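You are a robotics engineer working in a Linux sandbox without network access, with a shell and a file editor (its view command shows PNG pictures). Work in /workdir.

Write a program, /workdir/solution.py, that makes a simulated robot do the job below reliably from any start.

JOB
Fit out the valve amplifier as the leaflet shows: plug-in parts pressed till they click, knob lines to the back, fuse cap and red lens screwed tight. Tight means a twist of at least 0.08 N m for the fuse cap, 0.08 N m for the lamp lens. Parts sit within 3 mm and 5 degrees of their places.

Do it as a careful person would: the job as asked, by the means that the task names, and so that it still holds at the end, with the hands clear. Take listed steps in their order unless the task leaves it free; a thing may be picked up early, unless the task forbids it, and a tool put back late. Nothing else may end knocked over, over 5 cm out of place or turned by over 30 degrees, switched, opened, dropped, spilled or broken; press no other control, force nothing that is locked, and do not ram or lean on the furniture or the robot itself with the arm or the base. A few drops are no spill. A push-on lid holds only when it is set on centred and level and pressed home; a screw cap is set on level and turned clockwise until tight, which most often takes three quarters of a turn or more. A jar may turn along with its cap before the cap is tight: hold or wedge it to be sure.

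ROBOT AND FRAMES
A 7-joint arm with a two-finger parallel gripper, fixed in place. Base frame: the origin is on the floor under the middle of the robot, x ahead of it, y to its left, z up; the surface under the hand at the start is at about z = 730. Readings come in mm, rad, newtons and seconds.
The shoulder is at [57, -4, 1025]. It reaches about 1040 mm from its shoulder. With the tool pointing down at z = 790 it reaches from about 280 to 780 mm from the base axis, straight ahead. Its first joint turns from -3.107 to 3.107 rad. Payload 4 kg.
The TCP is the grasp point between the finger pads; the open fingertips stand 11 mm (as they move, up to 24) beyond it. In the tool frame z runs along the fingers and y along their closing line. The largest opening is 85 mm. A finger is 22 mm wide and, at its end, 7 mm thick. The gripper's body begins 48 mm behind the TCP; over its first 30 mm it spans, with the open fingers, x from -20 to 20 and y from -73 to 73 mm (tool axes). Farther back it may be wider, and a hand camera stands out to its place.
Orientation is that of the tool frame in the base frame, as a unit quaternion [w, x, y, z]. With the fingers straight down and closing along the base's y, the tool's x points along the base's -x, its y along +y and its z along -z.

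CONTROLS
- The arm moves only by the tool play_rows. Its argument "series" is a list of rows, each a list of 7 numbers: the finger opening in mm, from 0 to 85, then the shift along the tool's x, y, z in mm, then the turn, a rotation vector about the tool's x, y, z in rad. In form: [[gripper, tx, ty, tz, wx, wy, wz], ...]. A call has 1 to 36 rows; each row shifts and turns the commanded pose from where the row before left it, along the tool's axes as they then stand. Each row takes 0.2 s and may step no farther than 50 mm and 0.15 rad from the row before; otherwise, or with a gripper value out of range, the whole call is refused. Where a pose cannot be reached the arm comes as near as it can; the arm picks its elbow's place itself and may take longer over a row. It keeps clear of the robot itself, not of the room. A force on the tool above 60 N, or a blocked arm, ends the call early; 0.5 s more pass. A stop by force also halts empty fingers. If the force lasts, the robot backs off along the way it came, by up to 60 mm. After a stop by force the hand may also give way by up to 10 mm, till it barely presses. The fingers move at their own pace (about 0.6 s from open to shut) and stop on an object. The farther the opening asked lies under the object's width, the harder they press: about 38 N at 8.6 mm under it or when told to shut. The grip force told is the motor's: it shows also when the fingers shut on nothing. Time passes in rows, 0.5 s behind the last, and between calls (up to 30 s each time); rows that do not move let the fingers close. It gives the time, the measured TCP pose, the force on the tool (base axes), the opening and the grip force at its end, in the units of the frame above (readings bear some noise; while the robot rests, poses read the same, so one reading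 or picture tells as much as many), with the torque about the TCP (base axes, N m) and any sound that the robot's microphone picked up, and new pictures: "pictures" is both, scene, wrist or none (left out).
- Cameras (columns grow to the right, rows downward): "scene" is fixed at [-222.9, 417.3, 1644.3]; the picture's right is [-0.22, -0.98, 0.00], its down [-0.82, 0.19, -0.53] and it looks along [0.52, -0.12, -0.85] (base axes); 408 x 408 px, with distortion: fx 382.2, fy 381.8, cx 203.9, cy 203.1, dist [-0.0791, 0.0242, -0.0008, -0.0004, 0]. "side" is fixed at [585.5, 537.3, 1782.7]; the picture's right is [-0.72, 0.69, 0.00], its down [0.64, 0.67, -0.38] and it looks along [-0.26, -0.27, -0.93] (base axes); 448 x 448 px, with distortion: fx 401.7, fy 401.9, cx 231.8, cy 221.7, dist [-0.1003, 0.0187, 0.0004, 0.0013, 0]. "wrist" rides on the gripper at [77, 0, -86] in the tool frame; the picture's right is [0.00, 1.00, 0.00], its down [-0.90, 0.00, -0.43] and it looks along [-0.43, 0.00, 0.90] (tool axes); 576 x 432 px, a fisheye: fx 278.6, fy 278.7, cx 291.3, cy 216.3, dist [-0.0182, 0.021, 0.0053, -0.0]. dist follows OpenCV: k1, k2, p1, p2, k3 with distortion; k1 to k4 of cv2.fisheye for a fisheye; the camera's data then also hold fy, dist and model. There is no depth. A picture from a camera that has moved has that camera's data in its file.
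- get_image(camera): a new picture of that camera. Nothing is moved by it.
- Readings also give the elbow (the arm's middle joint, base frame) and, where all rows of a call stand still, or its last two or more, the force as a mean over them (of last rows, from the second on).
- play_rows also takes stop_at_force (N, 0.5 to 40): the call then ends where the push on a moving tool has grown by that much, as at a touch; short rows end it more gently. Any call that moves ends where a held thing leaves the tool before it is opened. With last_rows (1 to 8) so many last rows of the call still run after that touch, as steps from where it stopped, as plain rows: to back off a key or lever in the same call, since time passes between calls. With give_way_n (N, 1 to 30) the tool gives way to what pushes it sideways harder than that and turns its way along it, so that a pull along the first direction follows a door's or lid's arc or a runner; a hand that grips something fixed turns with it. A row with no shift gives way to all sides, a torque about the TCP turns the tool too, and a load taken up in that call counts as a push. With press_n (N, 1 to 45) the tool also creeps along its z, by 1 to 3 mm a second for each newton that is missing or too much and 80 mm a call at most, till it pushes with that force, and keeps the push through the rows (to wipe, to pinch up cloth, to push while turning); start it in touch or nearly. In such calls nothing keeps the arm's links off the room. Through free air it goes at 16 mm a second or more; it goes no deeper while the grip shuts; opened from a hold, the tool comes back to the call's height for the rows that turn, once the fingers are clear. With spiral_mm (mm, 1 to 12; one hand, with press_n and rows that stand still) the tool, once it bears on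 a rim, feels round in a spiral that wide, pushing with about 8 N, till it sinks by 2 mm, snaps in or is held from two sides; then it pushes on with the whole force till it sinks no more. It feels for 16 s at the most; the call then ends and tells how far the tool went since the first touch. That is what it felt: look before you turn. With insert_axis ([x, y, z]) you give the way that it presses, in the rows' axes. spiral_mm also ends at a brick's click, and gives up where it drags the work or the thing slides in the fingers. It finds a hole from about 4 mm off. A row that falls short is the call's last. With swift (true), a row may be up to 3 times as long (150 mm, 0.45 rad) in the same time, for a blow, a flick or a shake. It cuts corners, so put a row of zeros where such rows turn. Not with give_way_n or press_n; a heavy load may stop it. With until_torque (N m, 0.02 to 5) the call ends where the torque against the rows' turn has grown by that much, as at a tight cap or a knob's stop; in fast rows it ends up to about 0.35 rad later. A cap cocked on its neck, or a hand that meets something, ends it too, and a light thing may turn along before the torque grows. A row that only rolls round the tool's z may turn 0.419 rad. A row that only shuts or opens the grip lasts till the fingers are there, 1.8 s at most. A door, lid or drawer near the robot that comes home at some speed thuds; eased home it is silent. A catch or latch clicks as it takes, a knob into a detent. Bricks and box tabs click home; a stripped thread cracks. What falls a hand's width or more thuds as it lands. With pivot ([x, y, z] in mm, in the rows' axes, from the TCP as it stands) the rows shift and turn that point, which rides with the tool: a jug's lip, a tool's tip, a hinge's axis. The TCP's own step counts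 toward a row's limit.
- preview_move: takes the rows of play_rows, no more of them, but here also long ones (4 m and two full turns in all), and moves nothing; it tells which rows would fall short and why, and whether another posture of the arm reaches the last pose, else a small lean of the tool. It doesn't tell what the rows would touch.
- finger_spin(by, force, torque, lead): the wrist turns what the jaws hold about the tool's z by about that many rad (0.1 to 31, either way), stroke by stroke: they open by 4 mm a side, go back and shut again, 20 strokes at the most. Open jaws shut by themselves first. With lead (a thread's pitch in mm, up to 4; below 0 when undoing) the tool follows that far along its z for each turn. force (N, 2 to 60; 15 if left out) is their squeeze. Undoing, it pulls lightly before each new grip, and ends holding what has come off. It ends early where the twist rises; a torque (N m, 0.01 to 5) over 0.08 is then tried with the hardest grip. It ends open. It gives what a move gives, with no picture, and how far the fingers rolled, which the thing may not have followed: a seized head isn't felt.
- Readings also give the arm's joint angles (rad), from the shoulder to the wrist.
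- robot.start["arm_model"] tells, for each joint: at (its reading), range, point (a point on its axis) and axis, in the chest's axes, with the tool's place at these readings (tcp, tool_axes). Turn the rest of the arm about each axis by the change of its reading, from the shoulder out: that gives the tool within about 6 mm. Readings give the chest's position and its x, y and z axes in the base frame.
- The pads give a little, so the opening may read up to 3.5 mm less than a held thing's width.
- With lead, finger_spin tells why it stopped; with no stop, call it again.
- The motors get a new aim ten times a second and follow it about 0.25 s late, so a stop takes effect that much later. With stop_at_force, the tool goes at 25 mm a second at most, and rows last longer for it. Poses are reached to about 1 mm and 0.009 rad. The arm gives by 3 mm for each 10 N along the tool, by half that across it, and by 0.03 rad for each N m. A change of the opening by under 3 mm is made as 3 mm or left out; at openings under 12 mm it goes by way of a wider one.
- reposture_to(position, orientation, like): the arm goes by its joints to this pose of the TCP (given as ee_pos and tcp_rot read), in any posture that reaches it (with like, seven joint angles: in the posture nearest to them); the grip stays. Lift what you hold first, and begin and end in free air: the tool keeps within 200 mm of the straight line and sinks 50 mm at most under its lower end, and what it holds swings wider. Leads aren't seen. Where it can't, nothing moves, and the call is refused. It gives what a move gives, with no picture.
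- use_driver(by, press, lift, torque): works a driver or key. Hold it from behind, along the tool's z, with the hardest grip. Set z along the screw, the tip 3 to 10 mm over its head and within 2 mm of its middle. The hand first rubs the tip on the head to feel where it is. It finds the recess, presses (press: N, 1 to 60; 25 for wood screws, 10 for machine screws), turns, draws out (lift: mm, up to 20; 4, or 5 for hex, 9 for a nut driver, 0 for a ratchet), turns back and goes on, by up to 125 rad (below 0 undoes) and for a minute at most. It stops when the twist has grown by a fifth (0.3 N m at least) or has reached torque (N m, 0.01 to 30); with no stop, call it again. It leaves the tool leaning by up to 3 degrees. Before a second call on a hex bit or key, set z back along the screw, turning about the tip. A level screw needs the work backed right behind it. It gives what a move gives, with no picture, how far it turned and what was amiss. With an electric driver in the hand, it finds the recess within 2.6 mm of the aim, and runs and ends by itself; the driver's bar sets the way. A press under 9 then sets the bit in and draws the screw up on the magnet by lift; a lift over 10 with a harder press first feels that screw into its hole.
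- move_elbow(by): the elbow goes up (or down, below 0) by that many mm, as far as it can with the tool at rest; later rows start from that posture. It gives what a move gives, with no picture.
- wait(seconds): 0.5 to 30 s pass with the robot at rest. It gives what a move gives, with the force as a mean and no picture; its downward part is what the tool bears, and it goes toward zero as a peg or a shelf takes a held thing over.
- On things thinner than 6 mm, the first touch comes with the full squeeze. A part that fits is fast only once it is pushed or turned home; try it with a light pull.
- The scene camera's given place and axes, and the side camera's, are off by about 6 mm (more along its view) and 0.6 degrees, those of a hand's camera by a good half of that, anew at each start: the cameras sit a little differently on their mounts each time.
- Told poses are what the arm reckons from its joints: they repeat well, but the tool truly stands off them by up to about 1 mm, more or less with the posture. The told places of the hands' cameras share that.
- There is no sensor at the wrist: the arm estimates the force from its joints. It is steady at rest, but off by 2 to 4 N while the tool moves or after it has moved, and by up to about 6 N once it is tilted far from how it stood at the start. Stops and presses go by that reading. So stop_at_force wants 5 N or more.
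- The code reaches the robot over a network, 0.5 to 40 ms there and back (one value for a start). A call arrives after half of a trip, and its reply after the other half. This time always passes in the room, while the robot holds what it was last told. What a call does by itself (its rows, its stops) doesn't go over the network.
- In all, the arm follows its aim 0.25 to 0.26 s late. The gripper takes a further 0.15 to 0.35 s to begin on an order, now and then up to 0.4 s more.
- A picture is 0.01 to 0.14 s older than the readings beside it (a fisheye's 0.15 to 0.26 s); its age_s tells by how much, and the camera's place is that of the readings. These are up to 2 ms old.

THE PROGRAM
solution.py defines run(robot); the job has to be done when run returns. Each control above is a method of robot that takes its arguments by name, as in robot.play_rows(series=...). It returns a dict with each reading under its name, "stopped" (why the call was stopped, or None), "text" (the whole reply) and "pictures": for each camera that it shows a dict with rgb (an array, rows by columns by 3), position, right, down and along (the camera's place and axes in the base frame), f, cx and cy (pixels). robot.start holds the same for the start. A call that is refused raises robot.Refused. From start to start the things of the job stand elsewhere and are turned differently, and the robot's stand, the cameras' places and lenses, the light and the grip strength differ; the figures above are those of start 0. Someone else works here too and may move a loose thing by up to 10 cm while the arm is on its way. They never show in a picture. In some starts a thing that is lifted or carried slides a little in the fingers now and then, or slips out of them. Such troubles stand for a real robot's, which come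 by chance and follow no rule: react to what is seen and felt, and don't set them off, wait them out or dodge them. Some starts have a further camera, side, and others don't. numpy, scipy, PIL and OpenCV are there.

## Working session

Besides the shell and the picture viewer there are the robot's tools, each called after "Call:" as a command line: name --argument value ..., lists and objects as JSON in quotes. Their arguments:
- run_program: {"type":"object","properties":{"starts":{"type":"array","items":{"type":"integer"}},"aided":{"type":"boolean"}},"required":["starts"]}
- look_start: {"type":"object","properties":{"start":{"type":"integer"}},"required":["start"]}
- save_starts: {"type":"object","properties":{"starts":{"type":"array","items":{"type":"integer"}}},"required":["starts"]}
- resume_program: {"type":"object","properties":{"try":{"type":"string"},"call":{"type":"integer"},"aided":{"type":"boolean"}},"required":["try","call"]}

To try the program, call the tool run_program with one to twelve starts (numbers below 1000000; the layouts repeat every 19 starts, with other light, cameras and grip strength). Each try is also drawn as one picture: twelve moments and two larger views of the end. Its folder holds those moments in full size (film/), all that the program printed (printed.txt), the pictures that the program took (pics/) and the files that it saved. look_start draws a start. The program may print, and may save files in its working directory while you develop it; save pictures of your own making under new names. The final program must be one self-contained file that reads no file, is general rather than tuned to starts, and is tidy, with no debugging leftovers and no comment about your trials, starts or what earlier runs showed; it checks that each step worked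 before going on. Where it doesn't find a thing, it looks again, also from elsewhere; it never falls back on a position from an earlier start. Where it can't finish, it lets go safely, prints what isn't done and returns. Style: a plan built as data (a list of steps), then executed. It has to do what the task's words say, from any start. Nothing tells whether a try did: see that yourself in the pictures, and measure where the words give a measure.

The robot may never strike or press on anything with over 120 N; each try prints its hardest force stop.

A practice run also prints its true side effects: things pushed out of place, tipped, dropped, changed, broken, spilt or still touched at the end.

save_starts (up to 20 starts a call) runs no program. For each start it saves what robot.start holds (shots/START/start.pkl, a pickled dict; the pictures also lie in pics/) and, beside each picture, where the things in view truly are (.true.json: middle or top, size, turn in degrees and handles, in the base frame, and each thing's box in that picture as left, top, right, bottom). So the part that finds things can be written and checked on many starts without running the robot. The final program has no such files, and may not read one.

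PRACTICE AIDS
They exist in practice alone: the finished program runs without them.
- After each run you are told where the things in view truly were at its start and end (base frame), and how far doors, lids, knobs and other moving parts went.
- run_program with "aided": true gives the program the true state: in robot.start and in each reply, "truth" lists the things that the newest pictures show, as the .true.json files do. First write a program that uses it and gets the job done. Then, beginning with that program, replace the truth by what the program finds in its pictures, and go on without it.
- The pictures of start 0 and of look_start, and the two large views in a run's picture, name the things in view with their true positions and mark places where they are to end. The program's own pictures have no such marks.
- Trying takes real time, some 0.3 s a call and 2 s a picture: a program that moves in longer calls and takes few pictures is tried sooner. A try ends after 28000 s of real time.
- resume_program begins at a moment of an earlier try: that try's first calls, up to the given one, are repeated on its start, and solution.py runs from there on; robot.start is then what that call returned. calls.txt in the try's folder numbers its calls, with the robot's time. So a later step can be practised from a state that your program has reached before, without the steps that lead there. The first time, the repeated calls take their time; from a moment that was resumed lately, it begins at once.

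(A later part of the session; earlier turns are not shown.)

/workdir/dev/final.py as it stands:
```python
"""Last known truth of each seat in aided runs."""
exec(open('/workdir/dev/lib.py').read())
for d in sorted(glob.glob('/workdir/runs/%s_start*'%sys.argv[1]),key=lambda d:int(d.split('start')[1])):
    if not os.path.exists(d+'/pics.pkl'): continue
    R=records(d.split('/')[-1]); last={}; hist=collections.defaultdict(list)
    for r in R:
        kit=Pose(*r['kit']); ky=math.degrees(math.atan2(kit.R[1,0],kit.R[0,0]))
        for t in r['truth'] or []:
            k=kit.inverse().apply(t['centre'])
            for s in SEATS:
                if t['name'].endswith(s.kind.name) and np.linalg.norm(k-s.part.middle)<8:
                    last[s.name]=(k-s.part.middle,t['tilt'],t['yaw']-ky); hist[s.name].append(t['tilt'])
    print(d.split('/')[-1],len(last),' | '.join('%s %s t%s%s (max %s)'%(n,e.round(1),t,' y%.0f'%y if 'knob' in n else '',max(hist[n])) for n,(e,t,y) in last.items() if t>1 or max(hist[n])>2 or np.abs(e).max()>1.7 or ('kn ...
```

```bash
cd /workdir && export OMP_NUM_THREADS=1; R=$(ls runs | tail -1 | cut -c1-3); python dev/summ.py $R; python dev/final.py $R
```

```text
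028_start2001 | power 2: HOLD [-0.6, 0.3, 0.8] t5/0.2 | power 2: HOLD [-1.4, 0.3, 0.3] t0/5.5 | shield 3: HOLD [0.7, 1.1, 2.7] t7/0.1 | pilot lamp: the part has slipped | pilot lamp: no such part was seen | pilot lamp: the part is no longer where it was | pilot lamp: no such part was seen | pilot lamp: no such part was seen | pilot lamp: the part is no longer where it was | pilot lamp: no such part was seen | pilot lamp: no such part was seen | pilot lamp: no such part was seen | pilot lamp: no such part was seen | pilot lamp: no such part was seen | pilot lamp: no such part was seen | pilot lamp: no such part was seen | pilot lamp: no such part was seen | pilot lamp: no such part was seen | pilot lamp: the part is no longer where it was | pilot lamp: no such part was seen | pilot lamp: no such part was seen | pilot lamp: the part is no longer where it was | pilot lamp: no such part was seen | END real 1022 cpu 230
028_start2002 | pilot lamp: HOLD [0.5, -0.6, -1.4] t5/0.2 | END real 913 cpu 75
028_start2003 | lamp lens: the part seems to have been moved | lamp lens: the part is no longer where it was | END real 912 cpu 74
028_start2008 | rectifier: HOLD [-3.1, 0.3, 2.0] t0/4.8 | small 2: HOLD [-3.6, -0.7, 1.4] t12/0.4 | small 2: HOLD [-4.2, -1.1, 2.0] t8/3.8 | small 2: SEATED [-2.1, 2.2, 2.1] t8 | small 3: lifting failed: stopped in row 6: the held thing left the tool; the command | END real 968 cpu 89
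028_start2001 12 small valve 1 [-1.6  0.3  0.8] t1 (max 3) | small valve 3 [-1.2  1.6  0.8] t2 (max 3) | pilot lamp [-0.7  0.   2.3] t0 (max 0)
028_start2002 17 pilot lamp [-0.2 -0.4  1.4] t0 (max 4)
028_start2003 18 small valve 1 [-0.6 -0.2  0.7] t1 (max 4)
028_start2008 19 small valve 2 [-0.   0.   2.1] t2 (max 8) | pilot lamp [ 0.4 -0.2  1.6] t0 (max 3)
```

```bash
cd /workdir && sed -n '/== pilot lamp/,$p' runs/028_start2001/log.txt | grep -v "repo n0" | cut -c1-200 | head -42; echo; sed -n '/== small valve 2/,/== small valve 3/p' runs/028_start2008/log.txt | grep -v "repo n0" | cut -c1-230 | tail -18; sed -n '/== valve shield 2/,/== valve shield 3/p' runs/028_start2008/log.txt | grep -v "repo n0" | cut -c1-230 | tail -8; grep -E -B8 -A14 "seems to have" runs/028_start2003/log.txt | grep -E "INSPECT|TROUBLE|AROUND|MOVE" | cut -c1-150
```

```text
== pilot lamp real 411 cpu 55
    804 play n1 stop_at_force=12 [-27.8 -11.3 918.3] F [-1.2  0.2 -1.9] gap 36.0  
    805 play n1 stop_at_force=12 [-28.1 -11.3 933.3] F [ 0.9  0.8 -3.1] gap 36.0  
    806 play n1  [-28.1 -11.1 933.5] F [ 0.3 -1.2 -2.2] gap 85.2  
  INSPECT pilot lamp [-221.8 -187.7  748. ] az -89 tilt 95.0 sc 1.16 | true (array([-1.3,  0.7,  0.3]), 95)
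  MOVE (81, -1) cost 4.5 open 29 29 held at [-10.6   0.   24.4] to pilot lamp [132. -68. 807.] az 0 tilt 0.0 sc 0.00 hand az -75
    825 play n1  [-202.1 -202.9  835.2] F [-0.4 -0.9 -0.7] gap 28.8  
    832 play n1 stop_at_force=12 [-221.4 -203.8  782.7] F [-0.2 -0.3  1.1] gap 28.8  
    833 play n4 stop_at_force=10 [-222.7 -205.   768.5] F [ 0.2 -0.9  0.8] gap 28.8  
    834 play n1 stop_at_force=10 [-220.9 -203.5  770.1] F [-0.6  0.   0.6] gap 28.8  
    835 play n1  [-221.  -203.7  770.3] F [0.  0.6 0.9] gap 10.0  
    836 play n3  [-221.5 -203.4  792.9] F [-0.3 -0.8 -0.8] gap 10.0  
  HOLD true-believed (tool) [-0.  -0.1  0.5] tilt 95 / 94.9
   REFUSED reposture_to [0.85, 0.35, -0.39, 2.28, 0.54, 0.36, 2.17] [0.17, 0.48, 0.0, 2.19, 2.03, -0.79, 0.25]
   REFUSED reposture_to [0.85, 0.35, -0.39, 2.28, 0.54, 0.36, 2.17] [0.51, 0.42, -0.19, 2.24, 1.28, -0.21, 1.21]
   REFUSED reposture_to [0.49, 0.42, -0.22, 2.23, 1.29, -0.2, 1.21] [0.17, 0.48, 0.0, 2.19, 2.03, -0.79, 0.25]
  HOLD true-believed (tool) [-0.2 -0.4  1.2] tilt 1 / 0.2
    852 play n3 stop_at_force=10 [138.4 -90.  834. ] F [ 1.   1.  -2.1] gap 10.0  
    853 play n1 stop_at_force=10 [137.5 -90.2 833. ] F [ 1.2  0.9 -3.2] gap 10.0  
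    860 play n10 press_n=7 [135.8 -97.4 817.3] F [ 1.3 -0.2 -2.7] gap 0.0 stopped in row 10: the held thing left the tool; the commanded pose is now the measured one 
    862 play n10 press_n=7 [136.4 -98.6 807.7] F [-1.7 -6.2  6.8] gap 0.0  
  TROUBLE in check_hold the part has slipped
    864 play n7  [135.7 -97.3 841.8] F [ 1.2 -0.8 -1.9] gap 0.0  
    865 play n4  [135.8 -97.2 841.5] F [ 1.2 -0.6 -1.8] gap 0.0  
    867 play n1 stop_at_force=12 [135.2 -97.2 855.8] F [ 2.2 -0.5 -3. ] gap 0.0  
    868 play n1 stop_at_force=12 [135.7 -97.4 871. ] F [ 1.7 -0.7 -3.8] gap 0.0  
    870 play n1  [135.5 -97.4 871. ] F [ 1.8 -0.7 -4. ] gap 85.2  
  AROUND control knob [272.3 -80.5 751.5] az 0 tilt 0.0 sc 1.42 line 166.6
  AROUND control knob [ 283.1 -137.6  751.5] az 0 tilt 0.0 sc 1.36 line 50.8
  AROUND control knob [227.1 -70.3 751.5] az 0 tilt 0.0 sc 1.53 line 150.1
  AROUND control knob [ 226.9 -137.2  751.5] az 0 tilt 0.0 sc 1.53 line 112.9
  AROUND control knob [  75.1 -129.2  751.5] az 0 tilt 0.0 sc 1.43 line 46.0
  SURVEY control knob [272.3 -80.4 751.5] az 0 tilt 0.0 sc 1.55 line 170.1
  SURVEY control knob [  75.1 -129.1  751.5] az 0 tilt 0.0 sc 1.54 line 43.1
  SURVEY control knob [ 227.  -137.5  751.5] az 0 tilt 0.0 sc 1.53 line 111.6
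  SURVEY control knob [ 283.5 -137.4  751.5] az 0 tilt 0.0 sc 1.48 line 52.5
  SURVEY fuse cap [367.4 -56.2 753. ] az 0 tilt 0.0 sc 1.31
  SURVEY control knob [227.4 -70.4 751.5] az 0 tilt 0.0 sc 1.50 line 148.2
  SURVEY lamp lens [ 339.5 -137.5  757. ] az 0 tilt 0.0 sc 1.24
  SURVEY fuse [-325.5 -142.5  758. ] az 0 tilt 0.0 sc 0.93
  TROUBLE in choose no such part was seen
  SURVEY control knob [ 227.5 -136.8  751.5] az 0 tilt 0.0 sc 1.54 line 115.2

    505 play n1  [-369.  -142.8  827.3] F [0.1 0.3 1.6] gap 39.7  
    515 play n1 stop_at_force=12 [-424.7 -138.3  767.4] F [-2.3  1.4 -0.6] gap 39.7  
    517 play n4 stop_at_force=10 [-425.2 -138.9  753. ] F [-2.2  0.  -1.2] gap 39.7  
    518 play n1 stop_at_force=10 [-425.  -138.8  753.2] F [-2.3  0.2 -1.2] gap 39.7  
    519 play n1  [-424.5 -137.9  753.9] F [-2.5 -0.4 -0.8] gap 20.8  
    520 play n3  [-425.  -139.   777.4] F [-1.8  0.4 -2. ] gap 20.8  
  HOLD true-believed (tool) [-0.3 -0.7 -0.3] tilt 91 / 90.2
   REFUSED reposture_to [0.63, 0.38, -0.43, 2.23, -1.18, -0.15, -0.42] [0.35, 0.53, -0.0, 1.67, -0.64, 0.98, -1.26]
  HOLD true-believed (tool) [-3.6 -0.7  1.4] tilt 12 / 0.4
    534 play n1 stop_at_force=12 [-66.7  -4.2 847.2] F [-1.5 -0.3  1.2] gap 20.8  
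    535 play n2 stop_at_force=10 [-67.2  -4.4 841.8] F [ 0.  -0.5  1.4] gap 20.8  
    535 play n1 stop_at_force=10 [-66.9  -4.4 840.2] F [-0.8 -0.2  0.8] gap 20.8  
    546 play n10 press_n=18 [-66.2  -5.2 831.6] F [0.  0.1 0.6] gap 20.8 stopped in row 10: it sank and bears again, or is held from two sides; the commanded pose is now the measured one heard: snap
  HOLD true-believed (tool) [-4.2 -1.1  2. ] tilt 8 / 3.8
    547 play n1  [-66.2  -5.2 831.6] F [-0.2  0.4  1.4] gap 39.7  
    549 play n6  [-66.7  -5.  885.3] F [-1.2 -0.4 -1.3] gap 39.7  
  SEATED small valve 2 (array([-2.1,  2.2,  2.1]), 8, -89.0)
== small valve 3 real 270 cpu 45
    808 play n3 stop_at_force=10 [-72.9 -16.6 884.4] F [-0.7  1.6  0.8] gap 28.3  
    809 play n1 stop_at_force=10 [-72.  -17.1 885.5] F [-2.5  1.   0.9] gap 28.3  
    815 play n10 press_n=18 [-72.2 -16.9 822. ] F [-0.5  0.3  0.4] gap 28.3 stopped in row 10: it sank and bears again, or is held from two sides; the commanded pose is now the measured one heard: snap
  HOLD true-believed (tool) [-1.5 -0.4 -0.4] tilt 0 / 2.4
    816 play n1  [-72.2 -17.  821.8] F [-0.8  0.4  0.2] gap 39.9  
    818 play n8  [-72.5 -17.3 894.2] F [-1.8  0.  -0.9] gap 39.9  
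  SEATED valve shield 2 (array([0.7, 0.7, 0.6]), 0, -115.0)
== valve shield 3 real 399 cpu 60
  INSPECT lamp lens [ 340.4 -137.5  757. ] az 0 tilt 0.0 sc 1.27 | true (array([-1. ,  0.6,  0.2]), 0)
  MOVE (0, 1) cost 2.5 open 41 35 held at [ 0.   0.  11.2] to lamp lens [132. -68. 813.] az 0 tilt 0.0 sc 0.00 hand az -180
  TROUBLE in check_place the part seems to have been moved
  INSPECT NONE at [ 340.4 -137.5  757. ] | true (array([-30.7, -40.4,   0.2]), 0)
```

```bash
cd /workdir && wc -l src/* && cat dev/build.sh && cat src/70_fit.py
```

```text
   143 src/00_model.py
    73 src/10_parts.py
    34 src/15_seats.py
   354 src/20_arm.py
   191 src/30_camera.py
    49 src/35_look.py
   493 src/40_find.py
   356 src/50_plan.py
   111 src/60_bench.py
   325 src/70_fit.py
  2129 total
#!/bin/bash
cd /workdir; cat src/*.py "$@" > solution.py; python -c "import ast;ast.parse(open('solution.py').read())"; python -m pyflakes solution.py 2>/dev/null | grep -v redefinition | head


# ---------------------------------------------------------------- handling the parts

STILL = [0.0] * 7
TROUBLES_PER_PART = 20
PARKING_HEIGHT = 1020.0
LEAST_LINE, LINE_TOLERANCE = 0.3, math.radians(1.5)
TIGHT_TORQUE, THREAD_PITCH, LEAST_TURNS = 0.15, 1.0, 2.2


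class Fitter:
    """Takes parts, moves them and sets them in."""

    def __init__(self, robot):
        self.arm = Arm(robot)
        self.eyes = Eyes(self.arm)
        self.bench = Bench(self.arm, self.eyes)
        self.move = None     # the move whose part is in the hand
        self.doubted = None  # the last part that a glance did not find in its place

    @property
    def held(self):
        """The held part, in the tool's frame."""
        return self.move.hold.part(self.move.part.kind)

    @property
    def load(self):
        return [self.held.balls()] if self.move else []

    def fit(self, seat):
        """Brings a part to its seat, by way of other places if it cannot be held well where it is."""
        self.arm.barred.clear()
        troubles, staged = [], None
        for _ in range(3 * TROUBLES_PER_PART):
            try:
                moves = self.choose(seat, staged, len(troubles))
                self.take(moves[0])
                if len(moves) == 1:
                    return self.set_in(moves[0].leave, seat)
                staged = self.set_down(moves[0].leave)
            except Trouble as trouble:
                troubles.append(trouble)
                staged = None
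                with contextlib.suppress(Trouble):
                    self.recover()
                if self.move or len(troubles) == TROUBLES_PER_PART:
                    raise
        raise Trouble('no way was found to hold the part')

    def choose(self, seat, staged, troubles):
        """Looks at the loose parts that suit the seat and plans the moves for one of them. Where the hand cannot get
        at any, it makes room first. After several troubles it looks over everything again."""
        bench, hemmed = self.bench, None
        if not any(part.kind is seat.kind for part in bench.loose) or (troubles % 5 == 4 and not staged):
            bench.survey()
        for known in [staged] if staged else sorted((p for p in bench.loose if p.kind is seat.kind), key=lambda p: -p.score):
            part = bench.inspect(known, troubles)
            if part is None:
                bench.search_around(known.middle)
                part = bench.nearest(known.kind, known.middle, 8)
            if part is None:
                raise Trouble('the part is no longer where it was')
            moves = plan_fitting(self.arm, part, seat, bench.parts(without=part), staged is not None)
            if moves:
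                return moves
            hemmed = part
        if hemmed is None:
            raise Trouble('no such part was seen')
        self.free(hemmed, max(18, 30 * (troubles - 2)))
        raise Trouble('the hand cannot get at the part')

    def free(self, part, reach):
        """Takes a neighbour within reach away from a part that is hemmed in, or else pushes or rolls the part to
        where there is more room."""
        arm, bench = self.arm, self.bench
        outline = Obstacles([part], above=math.inf)
        gaps = {other: outline.clearance(other.balls(), reach) for other in bench.loose if other is not part}
        for other in sorted((other for other in gaps if gaps[other] < reach), key=gaps.get):
            if plan_clearing(arm, other, bench.parts(without=other), part):
                other = bench.inspect(other)
                move = other and plan_clearing(arm, other, bench.parts(without=other), part)
                if move:
                    self.take(move)
                    self.set_down(move.leave)
                return
        if abs(part.axis[2]) < 0.4:
            push = plan_push(arm, part, bench.parts(without=part))
            roll = push or plan_roll(arm, part, bench.parts(without=part))
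            if roll:
                self.stroke(*roll, feel=push is None)
                bench.forget(part)
                bench.loose.append(part.moved(Pose(roll[1] * (0.9 if push else 0.4), np.eye(3))))

    def stroke(self, contact, stroke, feel):
        """Lowers the shut fingertips to the contact, or until they touch if they are to feel, and makes the stroke."""
        arm = self.arm
        self.go([contact.empty, contact.pose, contact.pose.shifted(stroke)], 0)
        short = self.approach(contact.pose.raised(5 * feel))
        if feel:
            arm.slide(contact.pose.raised(-3), 0.7, stop_at_force=5)
        if short < 3:
            arm.slide(arm.pose.shifted(stroke), 1.5 if feel else 4, stop_at_force=14)
        arm.slide(arm.pose.shifted(4 * UP if feel else -4 * unit(stroke)), 1.5)
        arm.slide(arm.pose.shifted(contact.empty.p - contact.pose.p), 10)

    def go(self, poses, opening=None):
        """Travels to the first pose, in a posture from which the others can be reached."""
        arm, obstacles = self.arm, Obstacles(self.bench.parts())
        arm.make_room(obstacles, self.load, opening)
        posture, _ = arm.posture(poses, arm.joints)
        if posture is None:
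            raise Trouble('that place is out of reach')
        arm.travel(poses[0], posture, obstacles, self.load)

    def approach(self, pose, gently=14.0):
        """Goes straight to the pose, feeling its way over the last stretch. Returns how far it fell short."""
        arm = self.arm
        way = arm.pose.p - pose.p
        if np.linalg.norm(way) > gently + 6 and arm.slide(pose.shifted(unit(way) * gently), 12, stop_at_force=12):
            return np.linalg.norm(arm.pose.p - pose.p)
        if not arm.slide(pose, 4, stop_at_force=10) and np.linalg.norm(arm.pose.p - pose.p) > 0.4:
            arm.slide(pose, stop_at_force=10)
        return np.linalg.norm(arm.pose.p - pose.p)

    def take(self, move, glance=True):
        """Grips the move's part and lifts it."""
        arm, take = self.arm, move.take
        self.go([take.empty, take.pose, take.laden], take.opening)
        if glance:
            self.check_place(move.part)
        reached = self.approach(take.pose) < 3
        if reached:
            arm.grip(0)
        if not reached or not -4.5 < arm.gap - move.hold.width < 2:
            arm.barred.append(take.pose)
            arm.grip(max(take.opening, arm.gap + 4) if reached else take.opening)
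            arm.slide(take.empty, 8)
            raise Trouble('the fingers did not get hold of the part')
        self.bench.forget(move.part)
        self.move = move
        if arm.slide(take.laden, 10):
            raise Trouble(f'lifting failed: {arm.reading["stopped"]}')
        self.check_hold()

    def check_place(self, part):
        """Makes sure, just before the hand closes in, that the part has not been moved."""
        if self.doubted and np.linalg.norm(self.doubted.middle - part.middle) < 3:
            return
        evidence = Evidence(self.eyes.snap())
        seen = evidence.rate(part.kind, part.middle[None], part.axis[None])[1][0]
        if seen > 0.5 and refine(part, [(evidence, 1.0)], 0.8, 3, (1, 1, 0, 0, 0), borne=False).score < 0.3 * part.score:
            self.doubted = part
            raise Trouble('the part seems to have been moved')

    def check_hold(self):
        if abs(self.arm.gap - self.move.hold.width) > 4.5:
            raise Trouble('the part has slipped')

    def let_go(self, leave):
        arm = self.arm
        arm.grip(leave.opening)
        self.move = None
        arm.slide(arm.pose.shifted(leave.empty.p - leave.pose.p), 10)

    def set_down(self, leave):
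        """Puts the held part down at a free place. Returns the part."""
        self.go([leave.laden, leave.pose, leave.empty])
        if self.approach(leave.pose.raised(0.3)) > 9:
            self.bench.loose.append(self.held.moved(leave.pose))  # stands for what is in the way
            self.arm.slide(leave.laden, 10)
            raise Trouble('that place is not free')
        part = replace(self.held.moved(self.arm.pose), score=1.0)
        self.bench.loose.append(part)
        self.let_go(leave)
        return part

    def set_in(self, leave, seat):
        """Sets the held part in its seat and makes it fast. One that does not get fast is taken out again."""
        arm, move = self.arm, self.move
        self.go([leave.laden, leave.pose, leave.empty])
        self.check_hold()
        clicks = arm.clicks
        try:
            self.approach(leave.pose.raised(seat.entry - seat.home + 3), 6)
            leave = self.line_up(leave, seat)
            self.insert(leave, seat)
            leave = self.line_up(leave, seat)
        except Trouble:
            arm.slide(arm.pose.raised(leave.laden.p[2] - arm.pose.p[2]), 6)
            raise
        fast = self.screw(leave.pose) if seat.threaded else arm.clicks > clicks
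        self.let_go(leave)
        part = self.bench.seated[seat] = seat.part
        self.bench.loose = [other for other in self.bench.loose if not overlaps(part, other)]
        if not fast and (seat.threaded or not self.press_top(seat)):
            del self.bench.seated[seat]
            self.bench.loose.append(part)
            self.take(replace(move, part=part, take=leave), glance=False)
            raise Trouble('the part did not get fast')

    def insert(self, leave, seat):
        """Feels the held part into its seat and pushes it home."""
        arm, clicks = self.arm, self.arm.clicks
        for spiral in (3, 5):
            self.press(seat.push, spiral_mm=spiral)
            if arm.clicks > clicks or arm.pose.p[2] - leave.pose.p[2] < 5:
                break
        else:
            raise Trouble('the part does not go in')
        if seat.clicks and arm.clicks == clicks:
            self.press(seat.push)
        self.check_hold()

    def line_up(self, leave, seat):
        """Turns a held knob, over its shaft or on it, until its line points to the back. Returns the contact,
        turned along."""
        if seat.part.line is None:
            return leave
        arm = self.arm
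        for _ in range(4):
            top = self.held.moved(arm.pose).at(KNOB.length)
            azimuth, strength = line_direction(self.eyes.snap(), top, seat.part.line, 4)
            if strength < LEAST_LINE:
                raise Trouble("the knob's line does not show")
            if abs(seat.part.line - azimuth) < LINE_TOLERANCE:
                return leave
            spin = about_z(seat.part.line - azimuth)
            correction = Pose(top - spin @ top, spin)
            leave = leave.moved(correction)
            needed = np.vstack([placed(hand_balls(round(leave.opening)), leave.pose), sight_line(leave.pose, seat.part)])
            if Obstacles(self.bench.parts()).clearance(needed) < 0:
                break
            arm.slide(correction @ arm.pose)
        raise Trouble('the knob has turned too far in the fingers')

    def press(self, force, **options):
        """Presses straight down."""
        self.arm.call('play_rows', series=[STILL] * 10, press_n=force, insert_axis=(-self.arm.pose.R[2]).tolist(), **options)

    def press_top(self, seat):
        """Presses on a part that stands in its seat with the shut fingertips. Returns whether it clicked or, if it
        is not made to, whether its top is at the right height."""
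        arm, part = self.arm, self.bench.seated[seat]
        top, clicks = part.at(seat.kind.length), arm.clicks
        contact = plan_touch(arm, part, self.bench.parts(without=part), [top], np.arange(12) * math.pi / 6, -2 * UP)
        if contact is None:
            return False
        self.go([contact.empty, contact.pose], 0)
        self.approach(contact.pose.raised(5), 6)
        self.press(20 if seat.clicks else 10)
        if seat.clicks and arm.clicks == clicks and abs(arm.pose.p[2] - contact.pose.p[2]) < 5:
            self.press(35)
        level = abs(arm.pose.p[2] - contact.pose.p[2]) < 3
        arm.slide(contact.empty, 8)
        return arm.clicks > clicks if seat.clicks else level

    def spin(self, start, by, **options):
        """One stroke of turning a cap, within the sweep that begins at the start pose. Returns how far the
        fingers went and whether the twist stopped them."""
        arm = self.arm
        arm.slide(Pose(arm.pose.p, start.R @ about_z(max(-by, 0))))
        reply = arm.call('finger_spin', by=by, force=20, lead=math.copysign(THREAD_PITCH, by), **options)
        arm.opening = arm.gap
        return abs(reply['fingers rolled']), 'twist' in (reply['stopped'] or '')

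    def screw(self, start):
        """Turns a cap until it stops twice in a row. Returns whether it is tight; one that jams early is undone."""
        total, stopped = 0.0, False
        while total < 5 * 2 * math.pi:
            was_stopped, (rolled, stopped) = stopped, self.spin(start, SPIN_STROKE, torque=TIGHT_TORQUE)
            total += max(rolled, 0.1)
            if was_stopped and stopped and rolled < 0.4:
                break
        if stopped and total > LEAST_TURNS * 2 * math.pi:
            return True
        for _ in range(math.ceil(total / SPIN_STROKE) if stopped else 0):
            self.spin(start, -SPIN_STROKE)
            if self.arm.gap < self.move.hold.width + 2:
                break
        return False

    def recover(self):
        """Frees the hand after a trouble: puts down what it holds, or looks for what it has lost."""
        arm, bench = self.arm, self.bench
        if self.move is None:
            return
        arm.call('play_rows', series=[STILL] * 4)
        arm.opening = 0.0
        part, hold = self.held.moved(arm.pose), self.move.hold
        sites = (Site(arm, place, bench.parts()) for place in free_places(arm, part, bench.parts(), 60))
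        leaves = (site.with_ways(site.best_contact(hold), hold) for site in sites if site.best_contact(hold))
        for leave in itertools.chain(itertools.islice(filter(None, leaves), 4), [self.move.take]):
            if arm.gap < 3:
                self.move = None
                bench.search_around(arm.pose.p)
                return
            with contextlib.suppress(Trouble):
                self.set_down(leave)
                return
            arm.call('play_rows', series=[STILL] * 4)

    def clear_off(self):
        """Lowers anything that is still held until it bears and lets it go; then takes the hand well away."""
        arm = self.arm
        if self.move:
            arm.slide(arm.pose.raised(TABLE_TOP - arm.pose.p[2]), 4, stop_at_force=6)
            arm.grip(arm.gap + 10)
            self.move = None
        arm.make_room(Obstacles(self.bench.parts()))
        arm.slide(arm.pose.raised(max(0, PARKING_HEIGHT - arm.pose.p[2])), stop_at_force=15)


def run(robot):
    fitter = Fitter(robot)
    plan = [('finding the kit', fitter.bench.find_kit), ('finding the parts', fitter.bench.survey),
            *((f'fitting {seat.name}', functools.partial(fitter.fit, seat)) for seat in SEATS)]
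    for done, (name, step) in enumerate(plan):
        try:
            step()
        except Trouble as trouble:
            print(f'Stopped at {name}: {trouble}. Not done: {", ".join(left for left, _ in plan[done:])}.')
            break
    with contextlib.suppress(Trouble):
        fitter.clear_off()
```

```bash
cd /workdir && cat src/60_bench.py && cat dev/logger.py
```

```text
# ---------------------------------------------------------------- keeping track of the parts

WORK_AREA = (-600, 580, -232, 300)
UNSEEN = ((-600, 580, -232, 300, 730, 815), (-365, -205, -30, 95, 730, 860))
CHASSIS_SIGHTS = ((60, (0, 0), 1.4), (-70, (-0.45, -0.2), 0.5), (-110, (0, -0.2), 0), (0, (0, -0.5), 0), (100, (0, -0.2), 0),
                  (50, (0.45, -0.2), -0.5), (-60, (0, 0), -1.4))  # x, slant, roll
SURVEY = ((90, -160), (270, -160), (450, -140), (450, 110), (270, 70), (0, 0), (-270, 90), (-450, 90), (-450, -140), (-270, -160),
          (-90, -160))


class Bench:
    """Knows where the kit and its parts are, and looks again when asked."""

    def __init__(self, arm, eyes):
        self.arm, self.eyes = arm, eyes
        self.loose, self.seated = [], {}
        self.surveys = 0

    def parts(self, without=None):
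        return [part for part in (*self.loose, *self.seated.values()) if part is not without]

    def forget(self, part):
        self.loose = [other for other in self.loose if other is not part]

    def wanted(self):
        """How many parts of each kind are not yet in their seats."""
        return collections.Counter(seat.kind for seat in SEATS if seat not in self.seated)

    def find_kit(self):
        """Locates the kit, with other cameras if the first does not serve."""
        fixed = [name for name in ('scene', 'side') if name in self.arm.robot.start['pictures']]
        for cameras in (['scene'], [*fixed, 'wrist'], fixed[-1:], ['wrist']):
            pictures = [self.arm.robot.get_image(camera=name)['pictures'][name] for name in cameras]
            self.arm.kit = locate_kit(pictures)[0]
            with contextlib.suppress(Trouble):
                return self.measure_kit()
        raise Trouble('the amplifier was not found')

    def measure_kit(self):
        """Measures the kit's exact pose with the hand's camera, which is calibrated on it."""
        arm, eyes, unseen = self.arm, self.eyes, Obstacles(boxes=UNSEEN)
        views = [eyes.look([0, 10, 803], 250, unseen)]
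        shift, score = match_rings(views[0], 65)
        if score < 0.6:
            raise Trouble('the chassis is not where the mat suggests')
        arm.kit = arm.kit @ shift
        for x, slant, roll in CHASSIS_SIGHTS:
            with contextlib.suppress(Trouble):
                views.append(eyes.look([x, 10, 803], 215, unseen, slant, roll))
        kit, mount_error, agree = calibrate(views, arm.kit)
        if len(views) < 5 or agree < 0.25:
            raise Trouble('the views of the chassis do not agree')
        arm.kit, eyes.mount_error = kit, mount_error

    def gather(self, sights, obstacles):
        """The evidence from those of the sights (target, distance, slant) that the arm can take."""
        evidences = []
        for target, distance, slant in sights:
            with contextlib.suppress(Trouble):
                evidences.append(Evidence(self.eyes.look(target, distance, obstacles, slant)))
        if not evidences:
            raise Trouble('that place cannot be looked at')
        return evidences

    def survey(self):
        """Looks over the whole work area, from other places each time, and lists the loose parts anew."""
        shift = heading(2.4 * self.surveys) * 55 * min(self.surveys, 1)
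        self.surveys += 1
        sights = [(shift + [x, y, floor_height([x, y, 0])], 250, (0, -0.2 if y < 0 else 0)) for x, y in SURVEY]
        evidences = self.gather(sights, Obstacles(self.parts(), UNSEEN))
        self.loose = find_parts(evidences, self.wanted(), WORK_AREA, list(self.seated.values()))

    def renew(self, evidences, middle, reach):
        """Lists the loose parts around a place anew. One more of a kind than there should be has to be seen well.
        One that is not seen again stays listed for a while, unless something else is in its place."""
        x, y = middle[:2]
        old = [part for part in self.loose if np.abs(part.middle[:2] - [x, y]).max() < reach and best_views(evidences, part.middle, 1)]
        self.loose = [part for part in self.loose if part not in old]
        new = find_parts(evidences, self.wanted(), (x - reach, x + reach, y - reach, y + reach), self.parts())
        for part in sorted(new, key=lambda part: -part.score):
            if part.score > SURE_SCORE or sum(other.kind is part.kind for other in self.loose) < self.wanted()[part.kind]:
                self.loose.append(part)
        self.loose += [replace(part, score=0.7 * part.score) for part in old
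                       if part.score > LEAST_SCORE and not any(overlaps(part, other) for other in self.loose)]

    def nearest(self, kind, place, within):
        same = [part for part in self.loose if part.kind is kind and np.linalg.norm((part.middle - place)[:2]) < within]
        return min(same, key=lambda part: np.linalg.norm(part.middle - place), default=None)

    def inspect(self, part, variant=0):
        """Looks closely at the part's place and renews what is known there. Returns the part as it is now, or None.
        Each variant looks from other sides."""
        lying = abs(part.axis[2]) < 0.75
        along = unit(part.axis[:2]) if lying else unit(np.cross(part.middle - self.arm.shoulder, UP)[:2])
        along = along * (0.6 if lying and part.kind in (SHIELD, FUSE_CAP) else 0.42)
        slants = [along, -along, *([] if lying else [0.3 * unit((self.arm.shoulder - part.middle)[:2])])]
        slants = [slant + 0.2 * min(variant, 1) * heading(2.4 * variant)[:2] for slant in slants]
        evidences = self.gather([(part.middle, 165 + 0.4 * part.kind.length, slant) for slant in slants], Obstacles(self.parts()))
        while self.nearest(part.kind, part.middle, 30):
            self.forget(self.nearest(part.kind, part.middle, 30))
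        self.renew(evidences, part.middle, 65)
        return self.nearest(part.kind, part.middle, 30)

    def search_around(self, place):
        """Looks over the surroundings of a place where a part has gone missing."""
        middle = np.array([place[0], max(place[1], -150), 0])
        spots = [middle + 75 * heading(a) for a in (np.arange(4) + 0.5) * math.pi / 2]
        sights = [(spot + UP * max(floor_height(spot), TABLE_TOP), 240, 0.25 * unit(spot - middle)[:2]) for spot in spots]
        self.renew(self.gather(sights, Obstacles(self.parts(), UNSEEN)), middle, 135)


# ---- development logging
import pickle, time
LOG = []; _f = open('log.txt', 'w'); _T0 = time.time(); CUR = {'seat': ''}
np.set_printoptions(precision=1, suppress=True, linewidth=200)
def say(*a): print(*a, file=_f, flush=True)
def truth_of(arm, reply, kind, near):
    T = [dict(t, k=arm.kit.inverse().apply(t['centre'])) for t in reply.get('truth') or [] if t['name'].endswith(kind.name)]
    return min(T, key=lambda t: np.linalg.norm(t['k'] - near), default=None)
class Stop(BaseException): pass
TROUBLES = []
_call = Arm.call
def call(self, name, **k):
    if time.time() - _T0 > 4500 or len(TROUBLES) > 40: raise Stop()
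    try: r = _call(self, name, **k)
    except Refusal:
        say('   REFUSED', name, self.joints.round(2).tolist(), np.round(k.get('like', 0), 2).tolist()); raise
    p = self.pose
    heard = r['text'][r['text'].find('heard'):].split('\n')[0] if 'heard' in r['text'] else ''
    extra = ' '.join('%s=%s' % (a, b) for a, b in k.items() if a in ('press_n', 'stop_at_force', 'by'))
    say('    %.0f %s n%d %s' % (r['t'], name[:4], len(k.get('series', ())), extra), p.p, 'F', np.array(r['wrist_force']), 'gap %.1f' % self.gap, r['stopped'] or '', heard)
    if name == 'finger_spin': say('      rolled', r.get('fingers rolled'))
    return r
Arm.call = call
def snap(self):
    o = self.arm.robot.get_image(camera='wrist'); pic = o['pictures']['wrist']; CUR['reply'] = o
    d = dict(pic); d['rgb'] = cv2.imencode('.png', np.asarray(pic['rgb'], np.uint8))[1]
    m = self.mount_error
    rec = dict(tag=CUR.get('tag'), seat=CUR['seat'], pic=d, kit=(self.arm.kit.p, self.arm.kit.R), mount=m and (m.p, m.R), gap=self.arm.gap, pose=(self.arm.pose.p, self.arm.pose.R), truth=o.get('truth'), held=CUR.get('held'))
    with open('pics.pkl', 'ab') as f: pickle.dump(rec, f)
    return View(pic, self.arm.kit, self.mount_error, self.arm.gap)
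Eyes.snap = snap
def traced(cls, name, before=None, after=None):
    old = getattr(cls, name)
    def new(self, *a, **k):
        t0 = time.process_time(); tag = CUR.get('tag'); CUR['tag'] = name
        if before: before(self, *a)
        try: r = old(self, *a, **k)
        except Trouble as t:
            if t not in TROUBLES: say('  TROUBLE in', name, t); TROUBLES.append(t)
            raise
        finally: CUR['tag'] = tag
        if after: after(self, r, *a)
        return r
    setattr(cls, name, new)
def show(p): return '%s %s az %.0f tilt %.1f sc %.2f%s' % (p.kind.name, p.middle, math.degrees(math.atan2(p.axis[1], p.axis[0])), math.degrees(math.acos(np.clip(p.axis[2], -1, 1))), p.score, '' if p.line is None else ' line %.1f' % math.degrees(p.line))
def b_fit(self, seat): CUR['seat'] = seat.name; say('==', seat.name, 'real %.0f cpu %.0f' % (time.time() - _T0, time.process_time()))
traced(Fitter, 'fit', b_fit)
traced(Bench, 'find_kit', None, lambda self, r: say('KIT', self.arm.kit.p, '%.2f' % math.degrees(math.atan2(self.arm.kit.R[1, 0], self.arm.kit.R[0, 0]))))
traced(Bench, 'survey', None, lambda self, r: [say('  SURVEY', show(p)) for p in self.loose])
def a_inspect(self, r, part, *a):
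    t = truth_of(self.arm, CUR['reply'], part.kind, (r or part).middle)
    say('  INSPECT', show(r) if r else 'NONE at %s' % part.middle, '| true', t and (t['k'] - (r or part).middle, t['tilt']))
traced(Bench, 'inspect', None, a_inspect)
def b_take(self, m):
    say('  MOVE', m.hold.family, 'cost %.1f' % m.cost, 'open %.0f %.0f' % (m.take.opening, m.leave.opening), 'held at', m.hold.part(m.part.kind).middle, 'to', show(m.goal), 'hand az %.0f' % math.degrees(math.atan2(*-m.leave.pose.R[1::-1, 2])))
traced(Fitter, 'take', b_take)
def a_hold(self, r):
    h = self.held; CUR['held'] = (h.kind.name, h.middle, h.axis); CUR['tag'] = 'hold'
    if AIDED[0]: self.eyes.snap()
    CUR['held'] = None
    w = h.moved(self.arm.pose); t = truth_of(self.arm, CUR['reply'], h.kind, w.middle)
    if t and AIDED[0]: say('  HOLD true-believed (tool)', self.arm.pose.R.T @ (t['k'] - w.middle), 'tilt', t['tilt'], '/ %.1f' % math.degrees(math.acos(np.clip(w.axis[2], -1, 1))))
LOOK_HOLD = True
traced(Fitter, 'check_hold', None, a_hold)
def a_set(self, r, m, seat):
    if AIDED[0]:
        t = truth_of(self.arm, self.arm.robot.get_image(camera='scene'), seat.kind, seat.part.middle)
        say('  SEATED', seat.name, t and (t['k'] - seat.part.middle, t['tilt'], t['yaw']))
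traced(Fitter, 'set_in', None, a_set)
for n in ('choose', 'set_down', 'recover'): traced(Fitter, n)
traced(Fitter, 'free', lambda self, p, *a: say('  FREE', show(p)))
traced(Fitter, 'press_top', None, lambda self, r, s: say('  PRESS_TOP', r))
traced(Bench, 'search_around', None, lambda self, r, c: [say('  AROUND', show(p)) for p in self.loose if np.abs(p.middle - c)[:2].max() < 150])
def b_place(self, p): CUR['held'] = (p.kind.name, p.middle, p.axis)
def a_place(self, r, p): CUR['held'] = None
traced(Fitter, 'check_place', b_place, a_place)
traced(Fitter, 'line_up', None, lambda self, r, leave, seat: seat.kind is KNOB and say('  LINE_UP %.1f' % math.degrees(Rotation.from_matrix(r.pose.R @ leave.pose.R.T).as_rotvec()[2])))
traced(Fitter, 'screw', None, lambda self, r, s: say('  SCREW', r))
_ld = line_direction
def line_direction(*a):
    r = _ld(*a); say('  LINE %.1f s %.2f' % (math.degrees(r[0]) - 90, r[1])); return r
traced(Fitter, 'stroke', lambda self, c, s: say('  NOTE stroke', c.pose.p, s))
traced(Fitter, 'insert')
AIDED = [False]; _run = run
def run(robot):
    AIDED[0] = 'truth' in robot.start
    try: _run(robot)
    except Stop: print('STOPPED BY GUARD')
    print('troubles', len(TROUBLES)); say('END real %.0f cpu %.0f' % (time.time() - _T0, time.process_time()))
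```

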